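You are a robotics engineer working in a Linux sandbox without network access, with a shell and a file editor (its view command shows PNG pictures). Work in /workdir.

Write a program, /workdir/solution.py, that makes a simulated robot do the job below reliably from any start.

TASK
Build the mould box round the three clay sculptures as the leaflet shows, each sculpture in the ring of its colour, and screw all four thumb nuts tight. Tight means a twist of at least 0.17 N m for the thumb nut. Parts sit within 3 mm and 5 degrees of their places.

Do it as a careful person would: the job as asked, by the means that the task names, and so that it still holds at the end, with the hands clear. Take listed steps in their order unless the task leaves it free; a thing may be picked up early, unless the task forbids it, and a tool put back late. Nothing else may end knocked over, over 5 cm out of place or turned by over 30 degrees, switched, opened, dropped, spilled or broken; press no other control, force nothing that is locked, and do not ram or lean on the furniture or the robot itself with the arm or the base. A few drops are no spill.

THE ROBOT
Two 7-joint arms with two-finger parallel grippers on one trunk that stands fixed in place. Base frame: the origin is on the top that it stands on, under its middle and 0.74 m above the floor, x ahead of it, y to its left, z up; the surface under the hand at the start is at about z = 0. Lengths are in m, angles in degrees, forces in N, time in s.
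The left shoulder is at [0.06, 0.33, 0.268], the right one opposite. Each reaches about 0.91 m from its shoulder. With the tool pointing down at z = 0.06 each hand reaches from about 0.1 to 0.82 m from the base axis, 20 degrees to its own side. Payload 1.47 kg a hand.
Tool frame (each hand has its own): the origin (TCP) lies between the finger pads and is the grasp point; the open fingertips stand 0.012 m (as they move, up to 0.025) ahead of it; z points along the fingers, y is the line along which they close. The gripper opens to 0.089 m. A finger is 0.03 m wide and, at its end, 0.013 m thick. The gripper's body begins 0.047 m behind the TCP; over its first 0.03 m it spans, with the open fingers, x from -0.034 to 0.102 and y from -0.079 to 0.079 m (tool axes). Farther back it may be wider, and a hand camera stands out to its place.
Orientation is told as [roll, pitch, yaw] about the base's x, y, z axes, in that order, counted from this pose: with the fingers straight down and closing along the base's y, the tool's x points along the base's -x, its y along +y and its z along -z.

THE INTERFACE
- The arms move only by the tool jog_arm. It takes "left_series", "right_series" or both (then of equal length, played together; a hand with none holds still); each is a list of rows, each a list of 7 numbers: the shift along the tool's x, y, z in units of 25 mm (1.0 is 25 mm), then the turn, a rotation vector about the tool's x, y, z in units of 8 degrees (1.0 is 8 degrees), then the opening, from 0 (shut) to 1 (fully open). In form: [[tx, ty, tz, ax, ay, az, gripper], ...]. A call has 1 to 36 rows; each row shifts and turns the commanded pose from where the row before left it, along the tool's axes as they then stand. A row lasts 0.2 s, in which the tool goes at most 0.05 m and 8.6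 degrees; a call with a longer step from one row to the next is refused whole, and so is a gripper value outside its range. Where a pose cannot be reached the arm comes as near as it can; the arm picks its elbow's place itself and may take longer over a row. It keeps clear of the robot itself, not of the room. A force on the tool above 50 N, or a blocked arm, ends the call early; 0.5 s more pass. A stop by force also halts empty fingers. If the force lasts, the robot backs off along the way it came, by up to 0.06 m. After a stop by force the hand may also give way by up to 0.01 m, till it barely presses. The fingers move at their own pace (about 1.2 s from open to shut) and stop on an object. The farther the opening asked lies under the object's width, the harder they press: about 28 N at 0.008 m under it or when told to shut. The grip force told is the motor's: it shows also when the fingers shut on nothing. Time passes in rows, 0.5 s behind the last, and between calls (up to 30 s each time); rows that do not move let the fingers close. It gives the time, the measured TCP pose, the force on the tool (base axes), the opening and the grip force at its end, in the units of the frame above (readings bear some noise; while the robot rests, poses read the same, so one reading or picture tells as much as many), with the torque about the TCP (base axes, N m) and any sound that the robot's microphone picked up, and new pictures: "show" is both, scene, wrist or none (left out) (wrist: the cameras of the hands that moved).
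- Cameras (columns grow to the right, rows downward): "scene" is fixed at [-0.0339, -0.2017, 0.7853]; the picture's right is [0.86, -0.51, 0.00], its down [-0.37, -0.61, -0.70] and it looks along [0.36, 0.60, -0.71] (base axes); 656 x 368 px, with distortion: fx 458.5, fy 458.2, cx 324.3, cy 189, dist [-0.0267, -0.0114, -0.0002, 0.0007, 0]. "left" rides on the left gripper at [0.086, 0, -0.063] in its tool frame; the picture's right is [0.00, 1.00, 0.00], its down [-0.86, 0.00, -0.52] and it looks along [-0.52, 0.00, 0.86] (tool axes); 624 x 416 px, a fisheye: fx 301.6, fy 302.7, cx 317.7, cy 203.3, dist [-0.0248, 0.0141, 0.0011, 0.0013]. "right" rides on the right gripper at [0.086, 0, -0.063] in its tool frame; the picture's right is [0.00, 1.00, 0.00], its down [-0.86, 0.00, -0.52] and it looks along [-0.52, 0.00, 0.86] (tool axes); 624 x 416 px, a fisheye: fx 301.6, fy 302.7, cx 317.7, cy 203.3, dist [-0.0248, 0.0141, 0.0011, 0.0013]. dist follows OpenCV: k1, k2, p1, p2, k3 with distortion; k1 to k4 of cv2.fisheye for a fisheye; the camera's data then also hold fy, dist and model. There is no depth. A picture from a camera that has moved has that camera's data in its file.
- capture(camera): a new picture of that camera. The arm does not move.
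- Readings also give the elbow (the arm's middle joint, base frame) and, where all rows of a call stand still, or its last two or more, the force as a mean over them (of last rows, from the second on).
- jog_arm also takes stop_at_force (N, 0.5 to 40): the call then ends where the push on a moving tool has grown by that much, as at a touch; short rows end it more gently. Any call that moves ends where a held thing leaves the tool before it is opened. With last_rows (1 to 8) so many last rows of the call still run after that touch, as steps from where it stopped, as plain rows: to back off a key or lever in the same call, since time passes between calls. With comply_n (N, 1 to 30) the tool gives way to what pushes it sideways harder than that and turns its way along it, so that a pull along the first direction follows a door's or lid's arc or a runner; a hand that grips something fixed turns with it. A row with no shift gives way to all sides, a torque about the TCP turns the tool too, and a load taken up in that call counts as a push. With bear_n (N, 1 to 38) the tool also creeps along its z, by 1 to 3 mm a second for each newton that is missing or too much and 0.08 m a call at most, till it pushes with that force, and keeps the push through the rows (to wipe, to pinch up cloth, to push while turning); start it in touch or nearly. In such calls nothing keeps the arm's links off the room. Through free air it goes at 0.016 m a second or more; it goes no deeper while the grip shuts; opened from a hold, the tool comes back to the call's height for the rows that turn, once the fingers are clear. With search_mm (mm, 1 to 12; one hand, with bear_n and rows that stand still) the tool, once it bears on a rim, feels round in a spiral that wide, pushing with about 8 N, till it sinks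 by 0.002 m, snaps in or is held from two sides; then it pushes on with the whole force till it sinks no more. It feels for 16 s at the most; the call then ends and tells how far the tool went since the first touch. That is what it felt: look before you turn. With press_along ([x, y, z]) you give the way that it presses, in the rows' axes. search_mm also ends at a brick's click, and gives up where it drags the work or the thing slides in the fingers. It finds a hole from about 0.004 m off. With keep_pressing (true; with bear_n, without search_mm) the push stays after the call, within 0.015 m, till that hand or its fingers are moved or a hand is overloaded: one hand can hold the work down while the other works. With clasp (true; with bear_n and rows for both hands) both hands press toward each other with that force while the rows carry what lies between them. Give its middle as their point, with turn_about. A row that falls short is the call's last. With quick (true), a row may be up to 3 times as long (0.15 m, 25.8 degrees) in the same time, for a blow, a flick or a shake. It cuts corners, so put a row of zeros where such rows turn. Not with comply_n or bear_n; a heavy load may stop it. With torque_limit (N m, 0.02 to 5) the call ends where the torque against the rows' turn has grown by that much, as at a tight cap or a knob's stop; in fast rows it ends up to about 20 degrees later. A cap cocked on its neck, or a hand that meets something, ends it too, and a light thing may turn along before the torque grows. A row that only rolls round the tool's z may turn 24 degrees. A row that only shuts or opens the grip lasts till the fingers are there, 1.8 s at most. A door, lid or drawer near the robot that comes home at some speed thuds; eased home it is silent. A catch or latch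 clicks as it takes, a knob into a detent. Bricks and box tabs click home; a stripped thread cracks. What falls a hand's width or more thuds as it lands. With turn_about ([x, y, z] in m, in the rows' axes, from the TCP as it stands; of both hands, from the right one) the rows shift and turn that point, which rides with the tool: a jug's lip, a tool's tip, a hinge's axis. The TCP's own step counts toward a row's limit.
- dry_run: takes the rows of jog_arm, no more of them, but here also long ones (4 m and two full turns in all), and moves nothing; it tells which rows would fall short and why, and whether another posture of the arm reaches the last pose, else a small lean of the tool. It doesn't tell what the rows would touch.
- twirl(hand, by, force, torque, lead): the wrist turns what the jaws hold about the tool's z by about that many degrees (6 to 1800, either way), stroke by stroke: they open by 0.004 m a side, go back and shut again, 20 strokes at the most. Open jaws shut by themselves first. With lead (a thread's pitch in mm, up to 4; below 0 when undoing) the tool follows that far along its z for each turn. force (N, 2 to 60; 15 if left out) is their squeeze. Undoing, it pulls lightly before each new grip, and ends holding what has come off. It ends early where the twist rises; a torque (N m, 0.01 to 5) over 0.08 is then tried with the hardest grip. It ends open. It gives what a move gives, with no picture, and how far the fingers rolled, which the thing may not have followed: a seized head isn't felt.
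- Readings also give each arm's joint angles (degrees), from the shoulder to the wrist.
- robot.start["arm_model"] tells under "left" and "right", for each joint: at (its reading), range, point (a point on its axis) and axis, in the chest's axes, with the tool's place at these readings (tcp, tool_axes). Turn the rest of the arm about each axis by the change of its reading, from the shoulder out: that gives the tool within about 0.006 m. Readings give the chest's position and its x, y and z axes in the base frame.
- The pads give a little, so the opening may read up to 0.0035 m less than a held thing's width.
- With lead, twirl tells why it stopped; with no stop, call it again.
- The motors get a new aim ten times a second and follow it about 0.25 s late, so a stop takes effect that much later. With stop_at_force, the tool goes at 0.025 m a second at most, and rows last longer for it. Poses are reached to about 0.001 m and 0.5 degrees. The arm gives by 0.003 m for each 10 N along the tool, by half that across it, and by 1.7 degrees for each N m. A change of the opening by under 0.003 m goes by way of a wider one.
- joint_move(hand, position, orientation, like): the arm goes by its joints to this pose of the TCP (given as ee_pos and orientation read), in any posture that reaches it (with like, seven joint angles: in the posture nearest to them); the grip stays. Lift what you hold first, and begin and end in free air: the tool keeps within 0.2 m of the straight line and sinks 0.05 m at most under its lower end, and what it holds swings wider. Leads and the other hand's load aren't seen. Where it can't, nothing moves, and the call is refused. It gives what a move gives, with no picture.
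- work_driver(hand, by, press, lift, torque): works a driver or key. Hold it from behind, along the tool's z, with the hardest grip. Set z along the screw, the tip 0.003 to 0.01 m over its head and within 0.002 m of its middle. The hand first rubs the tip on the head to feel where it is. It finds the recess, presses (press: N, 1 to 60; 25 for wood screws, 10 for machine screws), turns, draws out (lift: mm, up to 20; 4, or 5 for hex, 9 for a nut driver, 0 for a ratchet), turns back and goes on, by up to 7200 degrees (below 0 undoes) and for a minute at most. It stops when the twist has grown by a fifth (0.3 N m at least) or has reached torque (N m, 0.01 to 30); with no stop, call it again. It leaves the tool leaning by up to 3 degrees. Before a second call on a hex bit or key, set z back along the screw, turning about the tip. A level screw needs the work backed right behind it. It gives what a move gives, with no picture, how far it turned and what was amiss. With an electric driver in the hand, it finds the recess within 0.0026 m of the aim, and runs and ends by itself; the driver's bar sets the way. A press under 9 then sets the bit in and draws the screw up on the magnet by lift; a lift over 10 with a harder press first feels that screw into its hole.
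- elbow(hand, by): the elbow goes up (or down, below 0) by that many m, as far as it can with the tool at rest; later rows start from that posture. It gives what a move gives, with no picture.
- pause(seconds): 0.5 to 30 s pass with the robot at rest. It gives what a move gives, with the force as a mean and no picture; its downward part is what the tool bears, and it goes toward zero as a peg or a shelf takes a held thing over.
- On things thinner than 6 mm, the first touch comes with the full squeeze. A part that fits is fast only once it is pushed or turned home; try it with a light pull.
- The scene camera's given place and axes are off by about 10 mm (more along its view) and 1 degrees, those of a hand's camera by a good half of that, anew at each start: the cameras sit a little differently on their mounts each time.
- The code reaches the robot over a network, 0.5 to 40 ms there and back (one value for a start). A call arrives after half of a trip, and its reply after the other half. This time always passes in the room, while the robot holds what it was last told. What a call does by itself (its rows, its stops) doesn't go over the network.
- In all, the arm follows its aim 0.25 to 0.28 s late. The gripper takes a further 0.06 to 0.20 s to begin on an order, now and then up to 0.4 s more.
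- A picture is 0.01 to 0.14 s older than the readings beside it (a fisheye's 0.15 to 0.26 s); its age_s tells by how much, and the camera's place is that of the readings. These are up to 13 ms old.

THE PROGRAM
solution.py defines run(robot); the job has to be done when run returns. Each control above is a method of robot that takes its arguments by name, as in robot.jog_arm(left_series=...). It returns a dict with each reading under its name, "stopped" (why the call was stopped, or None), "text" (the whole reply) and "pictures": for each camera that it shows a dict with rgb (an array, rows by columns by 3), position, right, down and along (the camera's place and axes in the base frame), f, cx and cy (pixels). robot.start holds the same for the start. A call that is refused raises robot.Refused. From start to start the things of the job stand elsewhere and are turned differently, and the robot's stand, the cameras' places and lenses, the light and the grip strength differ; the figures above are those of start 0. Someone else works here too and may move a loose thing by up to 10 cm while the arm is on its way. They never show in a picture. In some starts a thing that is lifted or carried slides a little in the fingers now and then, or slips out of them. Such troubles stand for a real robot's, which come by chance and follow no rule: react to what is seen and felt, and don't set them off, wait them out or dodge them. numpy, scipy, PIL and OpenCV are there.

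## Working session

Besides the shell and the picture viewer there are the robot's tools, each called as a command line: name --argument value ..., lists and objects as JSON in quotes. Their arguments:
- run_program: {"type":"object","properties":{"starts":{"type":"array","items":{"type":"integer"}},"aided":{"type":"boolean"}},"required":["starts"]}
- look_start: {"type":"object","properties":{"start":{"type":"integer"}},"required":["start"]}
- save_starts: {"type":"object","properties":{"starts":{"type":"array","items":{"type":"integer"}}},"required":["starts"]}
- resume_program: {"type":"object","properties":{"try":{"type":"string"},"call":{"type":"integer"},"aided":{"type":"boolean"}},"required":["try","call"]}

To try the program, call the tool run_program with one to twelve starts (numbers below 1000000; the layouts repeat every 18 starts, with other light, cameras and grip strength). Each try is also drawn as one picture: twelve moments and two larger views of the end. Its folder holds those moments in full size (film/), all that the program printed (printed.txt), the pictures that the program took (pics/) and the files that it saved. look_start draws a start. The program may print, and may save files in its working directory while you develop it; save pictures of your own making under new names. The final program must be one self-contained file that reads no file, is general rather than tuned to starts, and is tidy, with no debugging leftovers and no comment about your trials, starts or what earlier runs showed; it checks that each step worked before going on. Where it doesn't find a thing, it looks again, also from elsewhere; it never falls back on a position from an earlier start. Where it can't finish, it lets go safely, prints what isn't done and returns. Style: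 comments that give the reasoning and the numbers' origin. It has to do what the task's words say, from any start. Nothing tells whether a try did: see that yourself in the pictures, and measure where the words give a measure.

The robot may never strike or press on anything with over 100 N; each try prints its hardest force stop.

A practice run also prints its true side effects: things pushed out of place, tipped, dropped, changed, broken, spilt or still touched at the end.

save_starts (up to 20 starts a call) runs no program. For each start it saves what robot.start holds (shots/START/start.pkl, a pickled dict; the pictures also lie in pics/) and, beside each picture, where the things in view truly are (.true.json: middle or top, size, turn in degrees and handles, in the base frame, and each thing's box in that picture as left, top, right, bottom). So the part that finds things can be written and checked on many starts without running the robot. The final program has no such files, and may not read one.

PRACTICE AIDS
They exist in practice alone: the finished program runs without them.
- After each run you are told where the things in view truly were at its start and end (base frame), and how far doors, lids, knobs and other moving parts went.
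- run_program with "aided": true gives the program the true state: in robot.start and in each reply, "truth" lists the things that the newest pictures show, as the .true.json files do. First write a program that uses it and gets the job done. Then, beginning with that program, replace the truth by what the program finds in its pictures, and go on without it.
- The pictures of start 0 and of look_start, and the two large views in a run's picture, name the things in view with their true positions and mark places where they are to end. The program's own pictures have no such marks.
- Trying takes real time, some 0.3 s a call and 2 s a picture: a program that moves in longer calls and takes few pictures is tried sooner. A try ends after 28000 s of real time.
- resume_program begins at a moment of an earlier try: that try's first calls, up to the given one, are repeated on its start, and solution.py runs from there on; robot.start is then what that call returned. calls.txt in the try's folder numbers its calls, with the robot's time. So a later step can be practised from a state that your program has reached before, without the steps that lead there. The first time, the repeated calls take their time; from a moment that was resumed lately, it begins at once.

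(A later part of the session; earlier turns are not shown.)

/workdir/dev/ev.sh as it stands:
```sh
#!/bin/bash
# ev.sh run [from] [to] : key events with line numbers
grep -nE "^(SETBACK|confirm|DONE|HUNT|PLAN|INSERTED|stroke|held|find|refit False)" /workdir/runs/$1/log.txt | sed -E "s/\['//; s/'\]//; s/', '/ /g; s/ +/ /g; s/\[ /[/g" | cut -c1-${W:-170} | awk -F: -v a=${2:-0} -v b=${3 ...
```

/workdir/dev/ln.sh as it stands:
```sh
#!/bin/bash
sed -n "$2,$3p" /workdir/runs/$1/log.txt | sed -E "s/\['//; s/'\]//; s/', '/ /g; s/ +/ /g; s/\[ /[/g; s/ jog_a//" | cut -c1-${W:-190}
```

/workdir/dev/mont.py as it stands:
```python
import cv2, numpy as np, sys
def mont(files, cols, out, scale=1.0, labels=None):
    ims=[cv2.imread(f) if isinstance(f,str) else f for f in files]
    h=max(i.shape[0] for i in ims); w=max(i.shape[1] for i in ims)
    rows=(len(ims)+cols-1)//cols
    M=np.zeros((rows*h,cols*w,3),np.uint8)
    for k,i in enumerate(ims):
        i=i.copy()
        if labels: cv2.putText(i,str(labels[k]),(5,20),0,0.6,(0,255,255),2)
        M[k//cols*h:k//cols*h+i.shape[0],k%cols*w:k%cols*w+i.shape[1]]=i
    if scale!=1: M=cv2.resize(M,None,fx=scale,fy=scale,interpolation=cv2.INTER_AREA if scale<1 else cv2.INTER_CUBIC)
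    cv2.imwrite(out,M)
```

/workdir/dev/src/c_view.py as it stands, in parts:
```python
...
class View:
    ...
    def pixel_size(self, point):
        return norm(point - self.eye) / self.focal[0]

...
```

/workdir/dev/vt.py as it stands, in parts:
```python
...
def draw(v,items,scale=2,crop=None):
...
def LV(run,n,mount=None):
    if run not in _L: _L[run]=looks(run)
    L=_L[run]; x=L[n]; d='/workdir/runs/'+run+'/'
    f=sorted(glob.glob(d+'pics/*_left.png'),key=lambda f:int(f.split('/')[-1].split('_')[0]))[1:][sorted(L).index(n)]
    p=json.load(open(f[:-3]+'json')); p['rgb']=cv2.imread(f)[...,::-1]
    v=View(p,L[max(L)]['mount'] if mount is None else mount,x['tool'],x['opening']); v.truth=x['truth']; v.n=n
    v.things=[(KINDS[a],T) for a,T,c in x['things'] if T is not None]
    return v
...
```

```bash
cd /workdir/dev; cat pf.py t7.py e6.py t6.py; cat ba4.py | head -60; W=200 ./ev.sh 015_start3
```

```text
from vt import *
from scipy.optimize import least_squares
import sys
def gather(kind,runs,maxd=330):
    out=[]
    for run in runs:
        for n in looks(run):
            v=LV(run,n); ts=[t for t in v.truth if NAMES.get(t['name']) is kind]
            if not ts or ts[0]['tilt']>0: continue
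            T=true(v,kind); m=apply(T,kind.middle)
            if norm(v.eye-m)<maxd and v.clear(m+circle(10,0),[]).mean()>.9 and norm(v.tool[:3,3]-m)>45: out.append((v,T,(run,tuple(T[:3,3].round()))))
    return out
def profit(kind,prof,data,fix=(),zmin=-1):
    keys=sorted({k for _,_,k in data}); p0=np.array(prof,float); x=np.r_[p0.ravel(),np.zeros(2*len(keys))]; N=p0.size
    for reach in (6,4,3,2):
        K=RoundKind('x',kind.colour,[tuple(p) for p in x[:N].reshape(-1,2)],[]); obs=[]
        for v,T,k in data:
            i=N+2*keys.index(k); W=shifted(T,np.r_[x[i:i+2],0])
            on,out=K.outline(apply(inverse(W),v.eye),2*v.pixel_size(W[:3,3])); ok=on[:,2]>zmin; P=apply(W,on[ok]); O=out[ok]@W[:3,:3].T
            c=v.clear(P,[(a,b) for a,b in v.things if a is not kind and a is not TRAY])
            if c.sum()<10: continue
            q,n,f=v.measure(kind.colour,P[c],O[c],reach); obs.append((v,T,i,q[f],n[f]))
        def res(x):
            B=lathe(x[:N].reshape(-1,2),48); r=[]
            for v,T,i,q,n in obs:
                uv=v.project(apply(shifted(T,np.r_[x[i:i+2],0]),B)); r.append(((n@uv.T).max(1)-(n*q).sum(1)))
            w=np.array([30 if j in fix else 0.6 for j in range(N)])
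            return np.r_[np.concatenate(r),w*(x[:N]-p0.ravel()),x[N:]*8]
        s=least_squares(res,x,loss='soft_l1',f_scale=.4,diff_step=None,x_scale=1.0,max_nfev=12); x=s.x
    print(kind.name,len(obs),'med',np.median(abs(s.fun)).round(2),[tuple(p) for p in x[:N].reshape(-1,2).round(1).tolist()],x[N:].round(1))
if __name__=='__main__':
    R=['013_start1','013_start3']
    profit(ACORN,[(12.5,10),(13.3,16),(13,21),(11.5,26),(9,31),(5,35),(0.5,38)],gather(ACORN,R,260)[:30],fix=(3,5,7,9,11,12),zmin=13)
    profit(PUMPKIN,[(9.5, 1), (13.3, 4), (15.7, 8), (17, 14), (15.7, 20), (12, 24), (8, 26)],gather(PUMPKIN,R,380)[:30],fix=(0,3,5,7,9,11,12))
    profit(COTTAGE,[(25.8, 32), (25, 36), (22, 42), (17, 48), (10, 53), (2, 55)],gather(COTTAGE,R,300)[:30],fix=(3,5,7,8,10))
    profit(FUNNEL,[(8, 20), (17.7, 39), (19.2, 45), (19.8, 54)],gather(FUNNEL,R,300)[:30],fix=(1,))
    profit(PIN,[(8,20),(8,37),(7,38)],gather(PIN,R,330)[:30])
    profit(NUT,[(12.2,5),(12.2,13),(11.5,14)],gather(NUT,R,250)[:30])
from vt import *
import re
def meas(run):
    out=[]; kind=None
    for l in open(f'../runs/{run}/log.txt'):
        if l.startswith('MEAS'): kind=[k for k in NAMES.values() if k.name in l][0]
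        m=re.match(r'  #(\d+) capture',l)
        if m and kind: out.append((kind,int(m[1])))
    return out
if __name__=='__main__':
  rows=[]; run='014_start3'
  for kind in (ACORN,PUMPKIN,COTTAGE,FUNNEL,PIN,NUT):
    ns=[n for k,n in meas(run) if k is kind][:4]
    for n in ns+[ns[0]]*(4-len(ns)):
        v=LV(run,n); T=true(v,kind); m=apply(T,kind.middle); h=int(kind.size*.5/v.pixel_size(m))
        rows.append(cv2.resize(draw(v,[(alone(kind),T)],max(2,130//h),(m,h)),(260,260),interpolation=cv2.INTER_AREA))
  mont([rows[4*j+i] for i in range(4) for j in range(6)],6,'../v/a.png')
def _run(robot):
    job = Job(robot); job.prepare(); hand, scene = job.hand, job.scene
    for kind in (ACORN, PUMPKIN, COTTAGE, PIN, FUNNEL, NUT):
        part = scene.of_kind(kind)[0]; room = scene.room(part); used = []
        for cost, grasp, _ in transfers(hand, room, kind, place_of(part), [place_of(part)]):
            pick = place_of(part) @ grasp.tool; tw = hand.polar(pick)[3]
            if any(abs(tw - u) < 70 for u in used) or cost > 40: continue
            if not hand.can_follow(hand.way(hand.aim, pick, scene.floor(), coarse=4)): continue
            used.append(tw); grasp = grasp._replace(opening=grasp.opening + 4)
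            log('MEAS', kind.name, hand.polar(pick).round())
            try: job.hover(part, grasp)
            except Setback: pass
            pick = place_of(part) @ grasp.tool
            hand.feel(level_with(pick, hand.aim), pick, still=4, force=3); hand.look(); job.withdraw(grasp.opening)
            if len(used) == 3: break
from vt import *
from t2 import world
# smoke test: whole job against a fake robot is too long; here only Scene.survey + choose on stored pictures
M=mk(np.array([-5.6,3.4,-1.6,.42,.38,.2])); d='../runs/006_start1/'
vs=[V(d+f'cal{i}.pkl',M) for i in (0,6,11,14,17,18)]
rd=pickle.load(open('/workdir/shots/1/start.pkl','rb'))
class R:
    start=rd
    def dry_run(s,**k): return {'text':'every row'}
j=Job(R()); t=time.time(); j.scene.survey(vs); print('survey',time.time()-t)
for th in j.scene.things: print(th.kind.name, th.known and (place_of(th)[:3,3],round(yaw_of(place_of(th)))))
for kind,carrier,places,lead in j.steps():
    waiting=j.scene.of_kind(kind); seats=[Seat(carrier,T@A,lead) for T in places for A in kind.same]
    while waiting:
        t=time.time()
        part=min(waiting,key=lambda p:j.effort(kind,place_of(p),seats,j.scene.room(p))); p=j.choose(part,seats)
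        print(kind.name,round(p.cost,1),any(p.seat is s for s in seats),j.hand.polar(place_of(part)@p.grasp.tool).round(),j.hand.polar(place_of(p.seat)@p.grasp.tool).round(),round(time.time()-t,1))
        part.put(place_of(p.seat),p.seat.carrier); waiting.remove(part); taken=apply(p.seat.offset,kind.middle)
        seats=[s for s in seats if norm(apply(s.offset,kind.middle)-taken)>10]
from vt import *
from scipy.optimize import least_squares
def cuesight(v,kind,T,hid,reach=3):
    out=[]
    for j,(cue,p,o) in enumerate(kind.features(apply(inverse(T),v.eye),3*v.pixel_size(T[:3,3]))):
        P=apply(T,p); c=v.clear(P,hid)
        if c.sum()<2: continue
        q,n,f=v.measure(cue,P[c],o[c]@T[:3,:3].T,reach)
        if f.any(): out.append((kind.name[:4]+cue,p[c][f],q[f],n[f]))
    return out
R=[]
for run,hov in (('015_start6',(122,144,162,204)),('015_start3',(291,313,328,348)),('015_start1',(115,137))):
    L=looks(run); ns=sorted(L)[:7]; M0=L[max(L)]['mount']@pose((0,-.7,.9),axes=turn((-.09,0,0))); first=LV(run,sorted(L)[7]); B=first.things[0][1]
    posts=[T for k,T in first.things if k is POST]; obs=[]
    for n in ns+list(hov):
        v=LV(run,n,M0)
        if n in ns: obs+=[(v,0,*o) for o in cuesight(v,BASE,B,[])]
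        for i,T in enumerate(posts):
            if n in ns or any(k is POST and norm(P[:3,3]-T[:3,3])<4 for k,P in v.things):
                hid=[(POST,P) for P in posts if P is not T]; W=fit([v],alone(POST),T,hid,(3,3,3,0,0,1)).pose
                if norm(v.eye-T[:3,3])<260: obs+=[(v,1+i,*o) for o in cuesight(v,POST,W,hid,2.5)]
    R.append((M0,[B]+posts,obs,{id(o[0]):o[0] for o in obs}.values()))
names='plate_dx plate_dy z_near z_far ring_z ring_r post_d groove_w groove_d post_dz'.split()
def model(g,cue,p,eye):
    p=p.copy()
    if cue=='basestep':
        ax=abs(abs(p[:,0])-103)<.01; out=np.where(ax[:,None],np.sign(p[:,:1])*X,np.sign(p[:,1:2])*Y); p+=out*np.where(ax,g[0],g[1])[:,None]
        p[:,2]+=np.where(((eye-p)*out).sum(1)>0,g[2],g[3])
    if cue=='basering':
        c=min((np.r_[at,RING_HEIGHT] for at,r in RINGS.values()),key=lambda c:norm(p-c).std()); p+=unit(p-c)*g[5]; p[:,2]+=g[4]
    if cue=='corndark': p[:,:2]*=1+g[6]/11; p[:,2]+=g[9]
    if cue=='cornstep':
        p[:,:2]+=np.where(abs(abs(p[:,:2])-3.1)<.01,np.sign(p[:,:2])*g[7],0)+np.where(abs(p[:,:2]-6)<.01,-g[8],0); p[:,2]+=g[9]
    return p
def res(X_,split=False):
    g=X_[:10]; r=[]
    for k,(M0,poses,obs,vs) in enumerate(R):
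        x=X_[10+21*k:31+21*k]
        for v in vs: v.remount(M0@pose(x[:3],axes=turn(x[3:6])))
        Ts=[shifted(T,np.r_[x[6+3*i:8+3*i],0])@pose(yaw=x[8+3*i]) for i,T in enumerate(poses)]; E=[inverse(T) for T in Ts]
        for v,i,cue,p,q,n in obs: r.append((cue,((v.project(apply(Ts[i],model(g,cue,p,apply(E[i],v.eye))))-q)*n).sum(1)))
    return r if split else np.r_[np.concatenate([a for _,a in r]),X_*.05,X_[9]*W9]
for W9 in (100,):
    s=least_squares(res,np.zeros(73),loss='cauchy',f_scale=.4,max_nfev=12); r=res(s.x,True)
    print(dict(zip(names,s.x[:10].round(2).tolist())),{c:round(float(np.median(abs(np.concatenate([a for k,a in r if k==c])))),2) for c in sorted({k for k,_ in r})})
    for k in range(3): print(s.x[10+21*k:16+21*k], [(R[k][1][i][:2,3]+s.x[16+21*k+3*i:18+21*k+3*i]).round(1).tolist() for i in range(5)])
17:find True 0.73/1852 0.35/2323 0.47/1539 0.17/2821 tray [347.9 190.2 15. ] yaw -90.0 tilt 0.0
18:find True 0.80/884 0.80/883 0.80/886 0.33/819 rack [234. 667.4 8.5] yaw -68.9 tilt 0.0
19:find True 0.44/1376 0.42/1362 0.39/1559 0.35/1566 trestle [456.1 671.8 7. ] yaw -83.8 tilt 0.0
20:find True 0.92/110 0.00/0 0.00/11 0.69/29 acorn [214.8 116.5 19.6] yaw -2.3 tilt 0.0 | err [-0.2 -0.5 0.6] yaw -77.0 tilt 0
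21:find True 0.95/186 0.00/7 0.00/31 0.00/3 pumpkin [167.4 184.8 16.5] yaw -0.0 tilt 0.0 | err [0.4 -0.2 -0.5] yaw -62.0 tilt 0
22:find True 0.78/280 0.30/111 0.47/281 0.11/110 cottage [150.4 261.5 27.5] yaw -0.3 tilt 0.0 | err [-0.6 -0.5 -0.5] yaw -56.0 tilt 0
24:PLAN acorn cost 9.9 goal [264. -54. 28. -143. 0. 0. 0.] [261. 11. 42. -204. 0. 0. 0.]
34:held 0.97/63 0.97/64 0.97/63 0.97/63 moved [0. 0. 0.] [0. 0. 0.] acorn [315.3 379.3 150.9] yaw 2.7 tilt 0.1 | err [-0.7 0.3 0.9] yaw -72.0 tilt 0
42:held 0.94/64 0.94/65 0.90/63 0.94/64 moved [-0. 0. -0.2] [0. 1.4 0. ] acorn [314.3 382.5 42.9] yaw 2.7 tilt 1.3 | err [-0.7 0.5 0.9] yaw -72.0 tilt 0
48:INSERTED acorn True [-1.1 1.2 -0.1]
52:confirm False 0.57/63 off [2.3 1.2 5.1] acorn [315.1 381. 33.6] yaw 2.6 tilt 0.0 | err [1.1 -1. 0.6] yaw -73.0 tilt 0
53:SETBACK the acorn does not sit as it should
64:find False 0.00/0 0.00/11 0.62/34 0.57/30 acorn
67:HUNT True 0.93/58 0.95/64 0.93/58 0.95/60 acorn [313.8 382.9 33.6] yaw 83.9 tilt 3.6 | err [-0.2 0.9 0.6] yaw -73.0 tilt 0
83:confirm True 0.82/305 off [0.2 -0.2 0.1] acorn [313.5 382.6 33.6] yaw -87.6 tilt 0.0 | err [-0.5 0.6 0.6] yaw -73.0 tilt 0
84:DONE acorn 114s cpu 28
85:PLAN pumpkin cost 11.7 goal [183. -53. 31. -171. -1. 7. 0.] [226. 20. 45. -197. 2. 7. 0.]
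96:held 0.89/79 0.88/74 0.93/73 0.93/67 moved [0. 0. 0.] [0. 0. 0.] pumpkin [270.8 407.5 145. ] yaw 47.3 tilt 0.2 | err [-0.2 -0.5 -0. ] yaw -16.0 tilt 0
100:INSERTED pumpkin True [0.1 -0.1 -0. ]
104:confirm True 0.81/59 off [0.2 0.3 -0.1] pumpkin [270.7 406.8 30.5] yaw 47.4 tilt 0.0 | err [-0.3 -0.2 -0.5] yaw -16.0 tilt 0
105:DONE pumpkin 145s cpu 29
106:PLAN cottage cost 18.0 goal [119. -38. 46. -188. 3. 22. 0.] [263. 29. 60. -296. 20. -10. 0.]
116:held 0.83/82 0.50/88 0.84/82 0.80/84 moved [-1.5 0. -1.3] [-0. -3. 0.] cottage [289.8 462.2 159.5] yaw -42.8 tilt 3.0 | err [-0.2 -0.8 0.5] yaw -99.0 tilt 0
122:held 0.73/84 0.80/84 0.73/84 0.73/84 moved [-0.3 -0.2 0.2] [0.1 -1.2 -0. ] cottage [290.2 461.5 43.3] yaw -42.9 tilt 1.4 | err [0.2 -0.5 0.3] yaw -99.0 tilt 1
125:INSERTED cottage False [0.7 -12.5 -0. ]
129:confirm False 0.27/91 off [-0.3 -5.6 -3.5] cottage [290. 474.7 41.5] yaw -42.8 tilt 0.0 | err [-1. 12.7 -0.5] yaw -99.0 tilt 0
130:SETBACK the cottage does not sit as it should
141:find False 0.24/85 0.44/73 0.24/94 0.18/105 cottage
142:HUNT True 0.80/87 0.80/87 0.82/88 0.73/103 cottage [290. 462.5 41.4] yaw 72.0 tilt 1.7 | err [-1. 0.5 -0.6] yaw -99.0 tilt 0
156:confirm False 0.30/419 off [0.3 -7.1 -1.5] cottage [289.9 472.2 41.5] yaw -87.7 tilt 0.0 | err [-1.1 10.2 -0.5] yaw -99.0 tilt 0
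157:HUNT True 0.23/115 0.30/123 0.24/112 0.27/104 cottage [290.4 461.8 42.7] yaw 133.7 tilt 2.4 | err [-0.6 -0.2 0.7] yaw -99.0 tilt 0
158:PLAN cottage cost 6.6 goal [265. 29. 57. -121. 12. -5. 0.] [269. 31. 56. -119. 13. -7. 0.]
169:held 0.81/81 0.79/81 0.82/80 0.79/81 moved [0. 0. 0.] [0. 0. 0.] cottage [289.4 472.2 159.2] yaw 137.0 tilt 0.2 | err [-0.6 0.2 0.2] yaw -97.0 tilt 2
177:held 0.70/82 0.55/83 0.47/81 0.71/82 moved [-2.4 -0.1 -2.5] [0. -6.4 0. ] cottage [290.3 475.5 54.5] yaw 137.2 tilt 6.6 | err [0.3 1.5 1.5] yaw -97.0 tilt 8
186:held 0.73/82 0.73/82 0.72/81 0.71/76 moved [-3.1 -0.1 -3. ] [-0. -7.8 -0. ] cottage [291.4 469.8 49.3] yaw 137.2 tilt 7.6 | err [0.4 1.8 3.3] yaw -98.0 tilt 15
196:held 0.76/75 0.80/74 0.77/81 0.80/74 moved [-1.4 -0.2 -1.7] [-0.1 -3.4 -0.1] cottage [293.5 470.4 50. ] yaw 137.8 tilt 3.5 | err [0.5 1.4 3. ] yaw -98.0 tilt 17
204:SETBACK the cottage does not go into its place
208:held 0.58/79 0.42/91 0.41/78 0.74/80 moved [-6.1 -0.2 -7.5] [-0.1 -15.5 -0.1] cottage [289.9 462.7 163.7] yaw 135.6 tilt 16.9 | err [0.9 1.7 0.7] yaw -107.0 tilt 38
211:held 0.78/73 0.77/73 0.79/80 0.76/72 moved [-1.2 -0.1 -1.4] [-0.1 -3.5 -0.1] cottage [290.6 461.8 58.6] yaw 134.3 tilt 5.1 | err [0.6 1.8 2.6] yaw -105.0 tilt 24
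214:held 0.74/73 0.72/72 0.75/73 0.73/74 moved [-0.6 -0.1 -0.5] [-0.1 -1.4 -0.1] cottage [289.4 462.4 57.8] yaw 134.4 tilt 3.9 | err [0.4 1.4 1.8] yaw -104.0 tilt 22
217:held 0.74/73 0.74/72 0.75/73 0.71/75 moved [-0.3 -0. -0. ] [-0. -0.5 -0. ] cottage [291.1 461.6 57.1] yaw 134.5 tilt 2.7 | err [0.1 1.6 2.1] yaw -104.0 tilt 20
219:SETBACK the cottage does not go into its place
233:find False 0.22/78 0.20/79 0.24/67 0.23/74 cottage
234:HUNT True 0.50/36 0.51/37 0.47/36 0.00/45 cottage [316.5 426.5 38.2] yaw 39.9 tilt 76.8 | err [-1.5 0.5 -0.8] yaw -142.0 tilt 81
248:confirm False 0.01/408 off [-0.9 0.3 -2.2] cottage [287.8 471.9 41.5] yaw -87.1 tilt 0.0 | err [-30.2 45.9 2.5] yaw -142.0 tilt 81
249:HUNT True 0.50/36 0.51/37 0.47/36 0.00/45 cottage [317.3 426.8 39.3] yaw 36.7 tilt 76.8 | err [-0.7 0.8 0.3] yaw -142.0 tilt 81
250:SETBACK no way was found to grip the cottage
275:confirm False 0.05/397 off [2.9 -0.8 -5.9] cottage [288.5 462.6 41.5] yaw -87.2 tilt 0.0 | err [-29.5 36.6 2.5] yaw -142.0 tilt 81
276:HUNT True 0.39/105 0.42/91 0.43/93 0.38/101 cottage [317.3 426.7 39.6] yaw 36.6 tilt 76.4 | err [-0.7 0.7 0.6] yaw -142.0 tilt 81
277:PLAN cottage cost 38.0 REST tilt 0 [281. 19. 54. -259. 19. 19. 0.] [222. 80. 42. -245. -48. -22. 0.]
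286:held 0.89/87 0.89/83 0.91/81 0.89/81 moved [2.2 -0.3 0.8] [0. 2.3 0. ] cottage [109.5 552. 159.2] yaw 120.0 tilt 2.1 | err [-0.5 -0. 1.2] yaw -44.0 tilt 5
292:INSERTED cottage True [0.5 0.4 2. ]
296:confirm False 0.84/62 off [-0.9 -0.5 3.2] cottage [108. 552. 27.5] yaw 120.0 tilt 0.0 | err [-0. 1. -0.5] yaw -43.0 tilt 0
297:SETBACK the cottage does not sit as it should
308:find True 0.85/65 0.25/97 0.18/105 0.15/98 cottage [107.5 551.8 27.5] yaw 3.5 tilt 0.0 | err [-0.5 0.8 -0.5] yaw -43.0 tilt 0
322:confirm False 0.00/155 off [0. 0. 0.] cottage [288.5 462.7 41.5] yaw -87.2 tilt 0.0 | err [180.5 -88.3 13.5] yaw -43.0 tilt 0
323:HUNT True 0.71/381 0.71/383 0.71/381 0.70/382 cottage [107.5 551.2 28.5] yaw 162.9 tilt 3.0 | err [-0.5 0.2 0.5] yaw -43.0 tilt 0
324:PLAN cottage cost 8.3 goal [227. 78. 43. -260. -7. 2. 0.] [264. 30. 56. -117. 7. -3. 0.]
335:held 0.77/87 0.72/89 0.77/87 0.74/89 moved [0. 0. 0.] [0. 0. 0.] cottage [288.5 463.3 157.4] yaw -102.3 tilt 0.1 | err [0.5 0.3 0.4] yaw 52.0 tilt 3
340:held 0.79/85 0.78/88 0.80/86 0.84/89 moved [0.3 -0. -0.7] [0.2 -0.7 0. ] cottage [288.7 463.7 53.6] yaw -102.3 tilt 0.7 | err [0.7 0.7 1.6] yaw 52.0 tilt 3
345:held 0.74/87 0.82/89 0.74/87 0.82/90 moved [0.7 -0.1 -0.7] [0.1 0.2 0. ] cottage [290.1 462.9 44.9] yaw -101.9 tilt 0.6 | err [0.1 0.9 1.9] yaw 52.0 tilt 3
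348:INSERTED cottage False [1.6 -0.2 1.5]
352:confirm False 0.72/79 off [0. 1.6 3.4] cottage [288.5 462.2 41.5] yaw -102.0 tilt 0.0 | err [-0.5 0.2 -0.5] yaw 52.0 tilt 0
353:SETBACK the cottage does not sit as it should
364:find False 0.31/90 0.24/78 0.23/79 0.22/94 cottage
365:HUNT True 0.78/93 0.75/93 0.78/93 0.78/93 cottage [288. 464.1 41.2] yaw 41.8 tilt 3.4 | err [-1. 2.1 -0.8] yaw 52.0 tilt 0
379:confirm True 0.65/430 off [0.2 0.3 1.1] cottage [288.4 462.7 41.5] yaw -87.2 tilt 0.0 | err [-0.6 0.7 -0.5] yaw 52.0 tilt 0
380:DONE cottage 532s cpu 114
381:PLAN corner post cost 2.6 goal [358. -10. 83. -80. 0. 0. 0.] [242. 45. 89. -132. 0. 0. 0.]
394:held 0.93/94 0.93/94 0.93/94 0.93/94 moved [0.7 0. 2.1] [0.1 0.5 0. ] corner post [231.9 500.1 167.6] yaw -87.4 tilt 0.4 | err [-0.1 -0.9 0.6] yaw -88.0 tilt 0
400:held 0.96/93 0.96/93 0.96/93 0.96/94 moved [-0.8 -0.2 -0.2] [0.2 -0.6 -0. ] corner post [232.7 499.4 152.9] yaw -87.0 tilt 0.7 | err [0.7 -1.6 0.9] yaw -87.0 tilt 1
405:held 0.96/92 0.96/92 0.96/92 0.96/92 moved [0.1 0.3 -0.3] [-0. 0.1 0. ] corner post [232.4 499.2 107.8] yaw -87.3 tilt 0.5 | err [0.4 -0.8 0.8] yaw -87.0 tilt 1
408:INSERTED corner post True [-1. -0. 2.5]
412:confirm True 0.91/132 off [-0.8 -0.2 -0.6] corner post [232.8 500. 54. ] yaw -87.1 tilt 0.0 | err [0.8 -1. -0. ] yaw -87.0 tilt 0
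413:DONE corner post 567s cpu 116
414:PLAN corner post cost 2.8 goal [371. -18. 83. -72. 0. 0. 0.] [327. 32. 89. -209. 0. 0. 0.]
426:held 0.96/93 0.96/93 0.96/93 0.96/93 moved [0. 0. 0.] [0. 0. 0.] corner post [338.5 505.3 168.7] yaw -177.0 tilt 0.3 | err [-1.5 0.3 -0.3] yaw -177.0 tilt 0
430:INSERTED corner post True [0.4 0.1 -0.1]
434:confirm True 0.94/132 off [-0.2 0.3 -0.7] corner post [334.6 505.3 54. ] yaw -177.2 tilt 0.0 | err [-1.4 -0.7 -0. ] yaw -178.0 tilt 0
435:DONE corner post 592s cpu 117
436:PLAN corner post cost 3.3 goal [415. -32. 83. -238. 0. 0. 0.] [283. 4. 89. -91. 0. 0. 0.]
447:held 0.94/113 0.94/114 0.94/114 0.94/113 moved [0. 0. 0.] [0. 0. 0.] corner post [341.6 350.1 170.4] yaw 92.6 tilt 0.1 | err [0.6 -1.9 0.4] yaw 93.0 tilt 0
453:held 0.91/115 0.92/115 0.90/115 0.91/115 moved [1. -0.2 -0.3] [0.2 0.8 0.1] corner post [343.7 349.4 153.2] yaw 92.5 tilt 0.7 | err [0.7 -1.6 0.2] yaw 93.0 tilt 0
459:INSERTED corner post True [0.8 -1.8 -0.1]
463:confirm True 0.94/150 off [0.5 -1.4 -1. ] corner post [342.6 349.3 54. ] yaw 92.5 tilt 0.0 | err [-0.4 0.3 -0. ] yaw 92.0 tilt 0
464:DONE corner post 625s cpu 118
465:PLAN corner post cost 5.1 goal [389. -25. 83. -245. 7. 3. 0.] [181. 5. 89. -182. 0. 7. 0.]
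476:held 0.91/117 0.91/117 0.91/117 0.91/117 moved [0. 0. 0.] [0. 0. 0.] corner post [237.8 344. 168.3] yaw 2.4 tilt 0.5 | err [-1.2 -0. 0.3] yaw 2.0 tilt 1
479:INSERTED corner post True [-1.1 -0.5 0.2]
483:confirm True 0.90/154 off [-1.1 -0. -0.7] corner post [239.3 345.2 54. ] yaw 2.6 tilt 0.0 | err [-0.7 0.2 -0. ] yaw 2.0 tilt 0
484:DONE corner post 652s cpu 119
485:PLAN short wall cost 0.9 goal [335. 70. 88. -139. 0. 0. 0.] [232. 4. 97. -182. 0. 0. 0.]
496:held 0.72/107 0.70/106 0.73/107 0.70/105 moved [0. 0. 0.] [0. 0. 0.] short wall [292.2 347.1 169. ] yaw -177.5 tilt 0.3 | err [-0.8 0.1 -0. ] yaw -178.0 tilt 0
501:held 0.68/102 0.66/99 0.64/103 0.63/104 moved [-3.3 0.3 -2.4] [-0.2 -2.5 -0.1] short wall [290.5 348. 135.3] yaw -177.4 tilt 2.6 | err [-2.5 -0. 2.3] yaw -178.0 tilt 0
508:held 0.00/18 0.00/18 0.00/17 0.00/18 moved [0. 0. 0.] [0. 0. 0.] short wall [288.4 346.3 57.1] yaw -177.1 tilt 0.7 | err [-2.6 -0.7 2.1] yaw -177.0 tilt 1
511:INSERTED short wall False [0.1 -0.6 -0.3]
515:confirm True 0.90/68 off [-0.2 -1.1 0.3] short wall [291.5 347.3 54. ] yaw -177.4 tilt 0.0 | err [-0.5 0.3 -0. ] yaw -177.0 tilt 0
516:DONE short wall 691s cpu 120
517:PLAN short wall cost 2.4 goal [363. 65. 88. -133. 0. 0. 0.] [283. 38. 97. -215. 0. 0. 0.]
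528:held 0.66/106 0.69/106 0.71/112 0.68/111 moved [0. 0. 0.] [0. 0. 0.] short wall [284. 503.5 169.1] yaw -177.2 tilt 0.4 | err [-2. -0.5 0.1] yaw -177.0 tilt 0
533:held 0.55/105 0.57/96 0.55/105 0.54/101 moved [0.2 0.5 -0.3] [-0.2 0.1 0.1] short wall [285. 503.9 132.5] yaw -177.4 tilt 0.6 | err [-2. -0.1 0.5] yaw -177.0 tilt 1
541:INSERTED short wall True [-1.5 0.8 0. ]
545:confirm True 0.57/69 off [-0.6 0.8 0.8] short wall [284.2 502.8 54. ] yaw -177.4 tilt 0.0 | err [-0.8 -1.2 -0. ] yaw -177.0 tilt 0
546:DONE short wall 728s cpu 121
547:PLAN long wall cost 1.4 goal [395. 60. 88. -129. 0. 0. 0.] [296. 19. 97. -107. 0. 0. 0.]
559:held 0.78/138 0.85/138 0.83/138 0.80/138 moved [0.1 -0.1 3. ] [-0. -0.2 0.1] long wall [339.3 424.4 167.2] yaw -87.6 tilt 0.2 | err [0.3 -0.6 2.2] yaw -88.0 tilt 0
564:held 0.88/77 0.89/75 0.89/76 0.83/76 moved [-0.3 -0.2 -1. ] [0.3 -0.4 -0.2] long wall [339.4 426.1 57.2] yaw -87.4 tilt 0.4 | err [0.4 -0.9 3.2] yaw -87.0 tilt 0
567:INSERTED long wall False [1.2 -0.9 5.2]
571:confirm True 0.91/138 off [0.4 0.6 0.7] long wall [339.5 427.6 54. ] yaw -87.3 tilt 0.0 | err [-0.5 -0.4 -0. ] yaw -87.0 tilt 0
572:DONE long wall 754s cpu 123
573:PLAN long wall cost 3.8 goal [428. 57. 88. -126. -6. 4. 0.] [199. 28. 97. -115. -7. 3. 0.]
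584:held 0.77/134 0.77/132 0.77/134 0.76/134 moved [0. 0. 0.] [0. 0. 0.] long wall [236.8 422.5 171.7] yaw -87.2 tilt 0.1 | err [-0.2 -1.5 0.7] yaw -87.0 tilt 0
589:held 0.81/129 0.79/125 0.81/129 0.81/129 moved [-0.5 -0.4 -0.5] [0.2 -0.2 0.1] long wall [235.9 422.6 133. ] yaw -87.2 tilt 0.4 | err [-0.1 -1.4 1. ] yaw -87.0 tilt 0
595:INSERTED long wall True [0.6 -0.1 0.2]
599:confirm True 0.94/122 off [0.7 -0.1 0.2] long wall [235.6 422.6 54. ] yaw -87.4 tilt 0.0 | err [-0.4 -1.4 -0. ] yaw -88.0 tilt 0
600:DONE long wall 781s cpu 124
601:PLAN clamp frame cost 4.6 goal [567. 38. 41. -122. 0. 0. 0.] [296. 19. 121. -107. 0. 0. 0.]
612:held 0.93/455 0.93/455 0.94/455 0.94/455 moved [0. 0. 0.] [0. 0. 0.] clamp frame [286.5 427.1 134.1] yaw -87.4 tilt 0.1 | err [-0.5 0.1 0.1] yaw -87.0 tilt 0
618:INSERTED clamp frame True [0.7 0.4 -0.3]
622:confirm True 0.94/527 off [0.4 0.5 1.1] clamp frame [287.8 424.9 98. ] yaw -87.2 tilt 0.0 | err [-0.2 -0.1 -0. ] yaw -87.0 tilt 0
623:DONE clamp frame 805s cpu 124
624:PLAN thumb nut cost 2.6 goal [335. -30. 38. -194. 0. 0. 0.] [284. 4. 136. -181. 0. 0. 0.]
635:held 0.97/39 0.97/40 0.97/38 0.95/41 moved [0. 0. 0.] [0. 0. 0.] thumb nut [343.2 347.8 139. ] yaw -42.1 tilt 0.1
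643:held 0.94/35 0.94/36 0.54/35 0.97/36 moved [-0.2 0.1 -3.6] [-0. -2.3 0. ] thumb nut [347.2 350.9 123.1] yaw -42.1 tilt 2.1
650:held 1.00/35 0.97/34 0.94/35 1.00/35 moved [0.1 -0. -0.3] [0. -1.6 0. ] thumb nut [345.8 349.3 118.1] yaw -42.6 tilt 0.6
653:INSERTED thumb nut False [-0.2 -0.6 0.1]
657:confirm False 0.98/63 off [-0.4 -0.5 3. ] thumb nut [345.8 349.8 113.9] yaw -42.5 tilt 0.0
658:SETBACK the thumb nut does not sit as it should
669:find False 0.00/0 0.00/0 0.00/0 0.00/7 thumb nut
670:HUNT False 0.00/0 0.00/0 0.00/0 0.00/7 [([0.35, 0.274, 0.015], 0)]
683:find False 0.00/9 0.00/4 0.00/0 0.00/14 thumb nut
684:confirm False 0.00/120 off [0. 0. 0.] thumb nut [231.9 500.8 113.9] yaw -87.4 tilt 0.0
685:confirm False 0.00/226 off [0. 0. 0.] thumb nut [238.9 345. 113.9] yaw -87.4 tilt 0.0
686:confirm False 0.60/334 off [3.5 0. 3.9] thumb nut [342.8 349.6 113.9] yaw -87.4 tilt 0.0
687:confirm False 0.00/125 off [0. 0. 0.] thumb nut [335.8 505.5 113.9] yaw -87.4 tilt 0.0
688:HUNT True 0.83/373 0.82/332 0.49/358 0.46/355 thumb nut [347.4 349.7 122.1] yaw -85.9 tilt 154.0
689:PLAN thumb nut cost 34.2 REST tilt 90 [277. 4. 141. -180. 0. -26. 0.] [156. -61. 30. -179. -0. 37. 0.]
694:SETBACK out of reach
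721:confirm False 0.00/163 off [0. 0. 0.] thumb nut [231.8 500.7 113.9] yaw -87.4 tilt 0.0
722:confirm False 0.00/239 off [0. 0. 0.] thumb nut [238.8 344.9 113.9] yaw -87.4 tilt 0.0
723:confirm False 0.63/294 off [3.7 0.1 3.9] thumb nut [342.7 349.6 113.9] yaw -87.4 tilt 0.0
724:confirm False 0.00/126 off [0. 0. 0.] thumb nut [335.7 505.4 113.9] yaw -87.4 tilt 0.0
725:HUNT True 0.83/325 0.83/325 0.81/326 0.82/294 thumb nut [347.4 349.6 122. ] yaw -85.3 tilt 153.3
726:PLAN thumb nut cost 33.6 REST tilt 90 [277. 4. 141. -179. 0. -26. 0.] [256. -63. 30. -177. -2. 37. 0.]
735:held 1.00/43 1.00/42 1.00/43 1.00/50 moved [0. 0. 0.] [0. 0. 0.] thumb nut [170.3 111.1 142.7] yaw -149.7 tilt 89.9
738:held 1.00/42 1.00/42 1.00/41 1.00/48 moved [-0.3 -0. -0.9] [0. -0.3 -0. ] thumb nut [170.8 111. 23.8] yaw -149.7 tilt 89.7
741:INSERTED thumb nut True [-0.8 -0.2 0.7]
745:confirm False 1.00/53 off [2.5 1.1 3.4] thumb nut [169.4 111.5 11.9] yaw -150.0 tilt 90.0
746:SETBACK the thumb nut does not sit as it should
757:find True 0.00/0 0.00/5 0.58/48 0.00/0 thumb nut [167.5 118. 7.4] yaw 13.9 tilt 0.0
770:refit False 0.33/212 thumb nut [169.4 116.5 7.4] yaw 14.0 tilt 0.0
771:find True 0.00/0 0.00/7 0.00/4 0.61/41 thumb nut [371.5 -440.4 7.4] yaw 15.1 tilt 0.0
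772:confirm False 0.00/32 off [0. 0. 0.] thumb nut [232.2 500.5 113.9] yaw -87.5 tilt 0.0
773:confirm False 0.00/97 off [0. 0. 0.] thumb nut [239. 344.6 113.9] yaw -87.5 tilt 0.0
774:confirm False 0.00/69 off [0. 0. 0.] thumb nut [342.9 349.1 113.9] yaw -87.5 tilt 0.0
775:confirm False 0.00/62 off [0. 0. 0.] thumb nut [336.1 505. 113.9] yaw -87.5 tilt 0.0
776:HUNT True 0.74/43 0.76/42 0.84/43 0.72/43 thumb nut [357.6 -407.8 17.7] yaw 45.1 tilt 21.0
777:PLAN thumb nut cost 21.2 goal [788. -68. 41. -157. 9. -22. 0.] [316. 34. 132. -227. -33. -31. 0.]
780:refit False 0.40/42 thumb nut [355.3 -401.8 17.7] yaw 44.9 tilt 21.0
781:SETBACK the thumb nut is not where it was
802:confirm False 0.00/27 off [0. 0. 0.] thumb nut [231.8 501.6 113.9] yaw -87.6 tilt 0.0
803:confirm False 0.00/59 off [0. 0. 0.] thumb nut [238.4 345.7 113.9] yaw -87.6 tilt 0.0
804:confirm False 0.00/35 off [0. 0. 0.] thumb nut [342.3 350.1 113.9] yaw -87.6 tilt 0.0
805:confirm False 0.00/71 off [0. 0. 0.] thumb nut [335.7 506. 113.9] yaw -87.6 tilt 0.0
806:HUNT True 0.93/57 0.91/57 0.92/59 0.91/58 thumb nut [170.9 114.7 12.2] yaw -150.5 tilt 93.4
807:PLAN thumb nut cost 16.0 REST tilt 60 [239. -63. 35. -178. 0. -3. 0.] [215. -59. 32. -181. 1. 30. 0.]
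817:held 0.93/46 0.93/46 0.93/46 0.93/45 moved [0. 0. 0.] [0. 0. 0.] thumb nut [166.4 154. 140.2] yaw -149.9 tilt 60.0
820:INSERTED thumb nut True [0.3 -0.2 0.7]
824:confirm False 0.00/48 off [0. 0. 0.] thumb nut [166.2 153.9 11.1] yaw -150.0 tilt 60.0
825:SETBACK the thumb nut does not sit as it should
836:find True 0.00/0 0.00/0 0.00/0 0.59/63 thumb nut [170.4 150.8 7.4] yaw -0.5 tilt 0.0
850:confirm False 0.00/58 off [0. 0. 0.] thumb nut [232. 501.2 113.9] yaw -87.4 tilt 0.0
851:confirm False 0.00/145 off [0. 0. 0.] thumb nut [239.1 345.4 113.9] yaw -87.4 tilt 0.0
852:confirm False 0.00/41 off [0. 0. 0.] thumb nut [343. 350.1 113.9] yaw -87.4 tilt 0.0
853:confirm False 0.00/63 off [0. 0. 0.] thumb nut [335.9 506. 113.9] yaw -87.4 tilt 0.0
854:HUNT True 0.90/235 0.87/222 0.84/223 0.89/237 thumb nut [168.2 147.5 10.3] yaw 73.5 tilt 150.6
855:PLAN thumb nut cost 34.9 REST tilt 90 [220. -58. 30. -319. -15. 17. 0.] [151. -60. 30. -180. 0. 37. 0.]
865:held 0.55/56 0.55/56 0.45/44 0.50/50 moved [0. 0. 0.] [0. 0. 0.] thumb nut [128.8 209.1 140.9] yaw -150.1 tilt 90.1
871:INSERTED thumb nut True [1. 0. 1.7]
875:confirm False 0.51/51 off [-3.6 5.3 3.3] thumb nut [130.4 210.5 11.9] yaw -150.0 tilt 90.0
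876:SETBACK the thumb nut does not sit as it should
887:find True 0.00/5 0.00/3 0.00/0 0.46/72 thumb nut [124.1 227.5 7.4] yaw 6.2 tilt 0.0
897:refit False 0.43/113 thumb nut [119.9 227.4 7.4] yaw 6.2 tilt 0.0
898:find False 0.00/5 0.00/5 0.00/1 0.37/113 thumb nut
899:confirm False 0.00/53 off [0. 0. 0.] thumb nut [232.1 500.6 113.9] yaw -87.6 tilt 0.0
900:confirm False 0.00/61 off [0. 0. 0.] thumb nut [238.7 344.7 113.9] yaw -87.6 tilt 0.0
901:confirm False 0.00/57 off [0. 0. 0.] thumb nut [342.6 349.1 113.9] yaw -87.6 tilt 0.0
902:confirm False 0.00/78 off [0. 0. 0.] thumb nut [336. 504.9 113.9] yaw -87.6 tilt 0.0
903:HUNT True 0.85/115 0.85/110 0.83/110 0.85/110 thumb nut [119.7 227.7 8.9] yaw 68.5 tilt 174.9
904:SETBACK no way was found to grip the thumb nut
926:confirm False 0.00/48 off [0. 0. 0.] thumb nut [232. 501.1 113.9] yaw -87.5 tilt 0.0
927:confirm False 0.00/59 off [0. 0. 0.] thumb nut [238.8 345.3 113.9] yaw -87.5 tilt 0.0
928:confirm False 0.00/48 off [0. 0. 0.] thumb nut [342.7 349.8 113.9] yaw -87.5 tilt 0.0
929:confirm False 0.00/94 off [0. 0. 0.] thumb nut [335.9 505.7 113.9] yaw -87.5 tilt 0.0
930:HUNT True 0.91/111 0.89/114 0.91/111 0.90/114 thumb nut [120.2 227.8 3.4] yaw -148.9 tilt 1.6
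931:SETBACK no way was found to grip the thumb nut
932:SETBACK the thumb nut could not be fitted
```

```bash
cd /workdir/dev; grep -n -B3 -A1 "left the tool" ../runs/015_start*/log.txt ../runs/013_start*/log.txt | grep -v SETBACK | sed -E 's/ +/ /g; s/\.\.\/runs\///; s/\/log.txt//' | cut -c1-200 | head -40; ./ln.sh 015_start3 493 512; ./ln.sh 015_start3 529 541
```

```text
015_start1-432- #310 589s jog_a L6 stop_a=7.0 p[294.7 683.5 87.2] o[ -0.1 0. -99.8] F[ 0.5 1. -0.7] T0.01 w20.8 
015_start1-433- #311 590s jog_a L1 p[294.7 683.5 87.1] o[ -0.2 0. -99.7] F[0.3 0. 0.1] T0.04 w4.7 
015_start1-434- #312 591s jog_a L2 stop_a=14.0 p[294.5 683.6 107. ] o[ -0.1 0. -99.8] F[ 0.2 -0.1 0.3] T-0.02 w4.7 
015_start1:435: #313 593s jog_a L13 p[353.1 598.5 211.8] o[ -0.2 0. -97.4] F[ 1.6 -1.5 0.1] T0.03 w0.0 STOP row 7 : the held thing left the tool 
015_start1-437- #314 594s jog_a L1 p[349.7 602.9 211.7] o[ -0.2 0. -96.8] F[-0.3 0. 0.2] T-0.03 w20.9 
--
015_start6-675- #498 876s jog_a L2 p[228.7 647.6 94.9] o[ 0.1 -6. -110.3] F[ 0.1 0. -0.2] T-0.04 w20.9 
015_start6-676- #499 878s jog_a L1 p[228.7 647.5 94.8] o[ 0.1 -6. -110.4] F[ 0.2 -0. 0.2] T-0.04 w5.0 
015_start6-677- #500 879s jog_a L2 stop_a=14.0 p[229.9 645.2 114.6] o[ 0. -6. -110.4] F[ 0.6 -0.7 -1.4] T-0.02 w5.6 
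015_start6:678: #501 880s jog_a L14 p[231.7 647.6 192.9] o[ 0.1 -5.4 -110.6] F[ 0.1 -0.2 0.3] T0.03 w0.2 STOP row 4 : the held thing left the tool 
015_start6-680- #502 881s jog_a L1 p[230.7 647.2 191.4] o[ 0. -5.5 -110.5] F[ 0. 0.2 -0.1] T0.0 w21.0 
 #365 666s L21 p[291.6 347.3 212.4] o[0.3 0. -177.5] F[0.1 -0.6 -0.4] T-0.06 w4.7 
 #366 capture
refit True 0.97/191 base [287.7 425.5 57. ] yaw -87.4 tilt 0.0 | err [-0.3 0.5 -0. ] yaw -87.0 tilt 0
held 0.72/107 0.70/106 0.73/107 0.70/105 moved [0. 0. 0.] [0. 0. 0.] short wall [292.2 347.1 169. ] yaw -177.5 tilt 0.3 | err [-0.8 0.1 -0. ] yaw -178.0 tilt 0
 #367 669s L7 stop_a=7.0 p[290.9 348.3 181.5] o[0.3 -0.1 -177.5] F[-0.5 0.3 0.2] T0.0 w4.7 
 #368 670s L11 stop_a=7.0 p[291.4 348.4 176.4] o[0.3 0. -177.5] F[-1.3 -0.6 0.1] T0.04 w4.7 STOP row 2 : force 
 #369 capture
refit True 0.97/196 base [287.6 425.2 57. ] yaw -87.3 tilt 0.0 | err [-0.4 0.2 -0. ] yaw -87.0 tilt 0
held 0.68/102 0.66/99 0.64/103 0.63/104 moved [-3.3 0.3 -2.4] [-0.2 -2.5 -0.1] short wall [290.5 348. 135.3] yaw -177.4 tilt 2.6 | err [-2.5 -0. 2.3] yaw -178.0 tilt 0
 #370 672s L4 stop_a=7.0 p[290.2 347.5 179.4] o[-0.3 2.6 -177.5] F[-0. 0.3 -0. ] T0.0 w4.7 
 #371 673s L11 stop_a=7.0 p[290.4 347.5 174.4] o[-0.3 2.6 -177.5] F[-1.2 -0.5 0.2] T-0.01 w4.7 STOP row 2 : force 
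 #372 685s L3 bear_n=6 search=4 p[287.8 347.2 103.3] o[-0.2 2. -177.1] F[-0.3 0. 2.1] T0.03 w4.7 {'the left tool went since the first touch': [-0.0024, -0.0002, -0.0711]}
 #373 686s L4 stop_a=7.0 p[288. 346.4 98.2] o[-0.1 1.9 -177.2] F[0.6 0.3 0.5] T-0.01 w4.7 STOP row 3 : force 
 #374 capture
refit True 0.90/136 base [287.9 425.3 57. ] yaw -87.4 tilt 0.0 | err [-0.1 0.3 -0. ] yaw -87.0 tilt 0
held 0.00/18 0.00/18 0.00/17 0.00/18 moved [0. 0. 0.] [0. 0. 0.] short wall [288.4 346.3 57.1] yaw -177.1 tilt 0.7 | err [-2.6 -0.7 2.1] yaw -177.0 tilt 1
 #375 687s L3 stop_a=7.0 p[288.8 346.7 98. ] o[-0.1 1.9 -177.2] F[0.6 -0.1 0.5] T-0.01 w4.7 STOP row 2 : force 
 #376 688s L3 stop_a=14.0 p[289.8 346.4 97.1] o[-0.3 1.5 -177.3] F[-3.1 -0.1 12.3] T-0.01 w4.7 STOP row 3 : force 
INSERTED short wall False [0.1 -0.6 -0.3]
 #377 690s L1 p[289.8 346.4 97. ] o[-0.3 1.5 -177.3] F[-0.3 0. 0.1] T0.0 w20.8 
 #388 708s L7 stop_a=7.0 p[283.6 503. 179.2] o[0.2 0.3 -177.2] F[0. 0.6 -0.4] T0.0 w5.0 
 #389 710s L11 stop_a=7.0 p[284.7 504.2 173.7] o[0. 0.4 -177.3] F[0.6 -0.2 1. ] T-0.04 w5.0 STOP row 2 : force 
 #390 capture
refit True 0.98/196 base [287.7 424.8 57. ] yaw -87.4 tilt 0.0 | err [-0.3 -0.2 -0. ] yaw -87.0 tilt 0
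held 0.55/105 0.57/96 0.55/105 0.54/101 moved [0.2 0.5 -0.3] [-0.2 0.1 0.1] short wall [285. 503.9 132.5] yaw -177.4 tilt 0.6 | err [-2. -0.1 0.5] yaw -177.0 tilt 1
 #391 712s L4 stop_a=7.0 p[283.7 502. 181.3] o[-0.1 -0.4 -177.3] F[0.1 -0.5 -0.3] T-0.04 w5.0 
 #392 712s L2 p[285.3 503.2 180.2] o[-0.1 -0.4 -177.3] F[0.5 -0.2 -0.1] T0.01 w5.0 
 #393 713s L2 p[284.6 502.2 180.1] o[-0.1 -0.4 -177.3] F[-0.2 0.3 -0.6] T-0.04 w5.0 
 #394 714s L2 p[284.6 504. 179.8] o[-0.1 -0.4 -177.3] F[-0.4 -0.6 -0.3] T0.04 w5.0 
 #395 716s L11 stop_a=7.0 p[283.9 503.6 173.8] o[-0.1 -0.5 -177.3] F[-1.2 0.2 1.4] T-0.02 w5.0 STOP row 2 : force 
 #396 724s L3 bear_n=6 search=4 p[282.9 503.2 95.4] o[-0.3 -0.4 -177.4] F[-0.1 0. 0.6] T-0.04 w5.0 {'the left tool went since the first touch': [-0.0008, -0.0007, -0.0781]}
 #397 725s L3 stop_a=7.0 p[283.1 503.4 95.5] o[-0.2 -0.4 -177.3] F[-0.3 -1.3 1.7] T0.0 w5.0 STOP row 2 : force 
INSERTED short wall True [-1.5 0.8 0. ]
```

```bash
cd /workdir/dev; cat > t10.py <<'E'
from vt import *
import sys
# raw crops: run n:x,y,z,half ...
run=sys.argv[1]; ims=[]
for a in sys.argv[2:]:
    n,p=a.split(':'); v=LV(run,int(n)); *m,r=map(float,p.split(',')); m=np.array(m); h=max(int(r/v.pixel_size(m)),8)
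    ims.append(cv2.resize(draw(v,[],max(2,160//h),(m,h)),(300,300),interpolation=cv2.INTER_AREA))
mont(ims,5,'../v/a.png')
E
grep -n capture ../runs/015_start3/log.txt | awk -F'[:# ]+' '{printf "%s:%s ",$1,$2}' | tr ' ' '\n' | awk -F: '($1>215&&$1<250)||($1>785&&$1<935)' | tr '\n' ' '
```

```text
216:164 224:171 226:174 228:177 236:180 238:183 240:186 242:189 787:572 809:579 816:585 823:590 827:593 829:596 831:599 838:602 840:605 842:608 844:611 857:614 864:620 874:628 878:631 880:634 882:637 889:640 906:646 908:649 910:652 917:655 
```

```bash
cd /workdir/dev; python3 t10.py 015_start3 180:317,427,39,45 183:317,427,39,45 186:317,427,39,45 189:317,427,39,45 579:171,115,12,22 602:168,148,10,22 605:168,148,10,22 608:168,148,10,22 611:168,148,10,22 614:168,148,10,22 640:120,228,8,22 646:120,228,8,22 649:120,228,8,22 652:120,228,8,22 655:120,228,8,22
```

```text
(no output)
```

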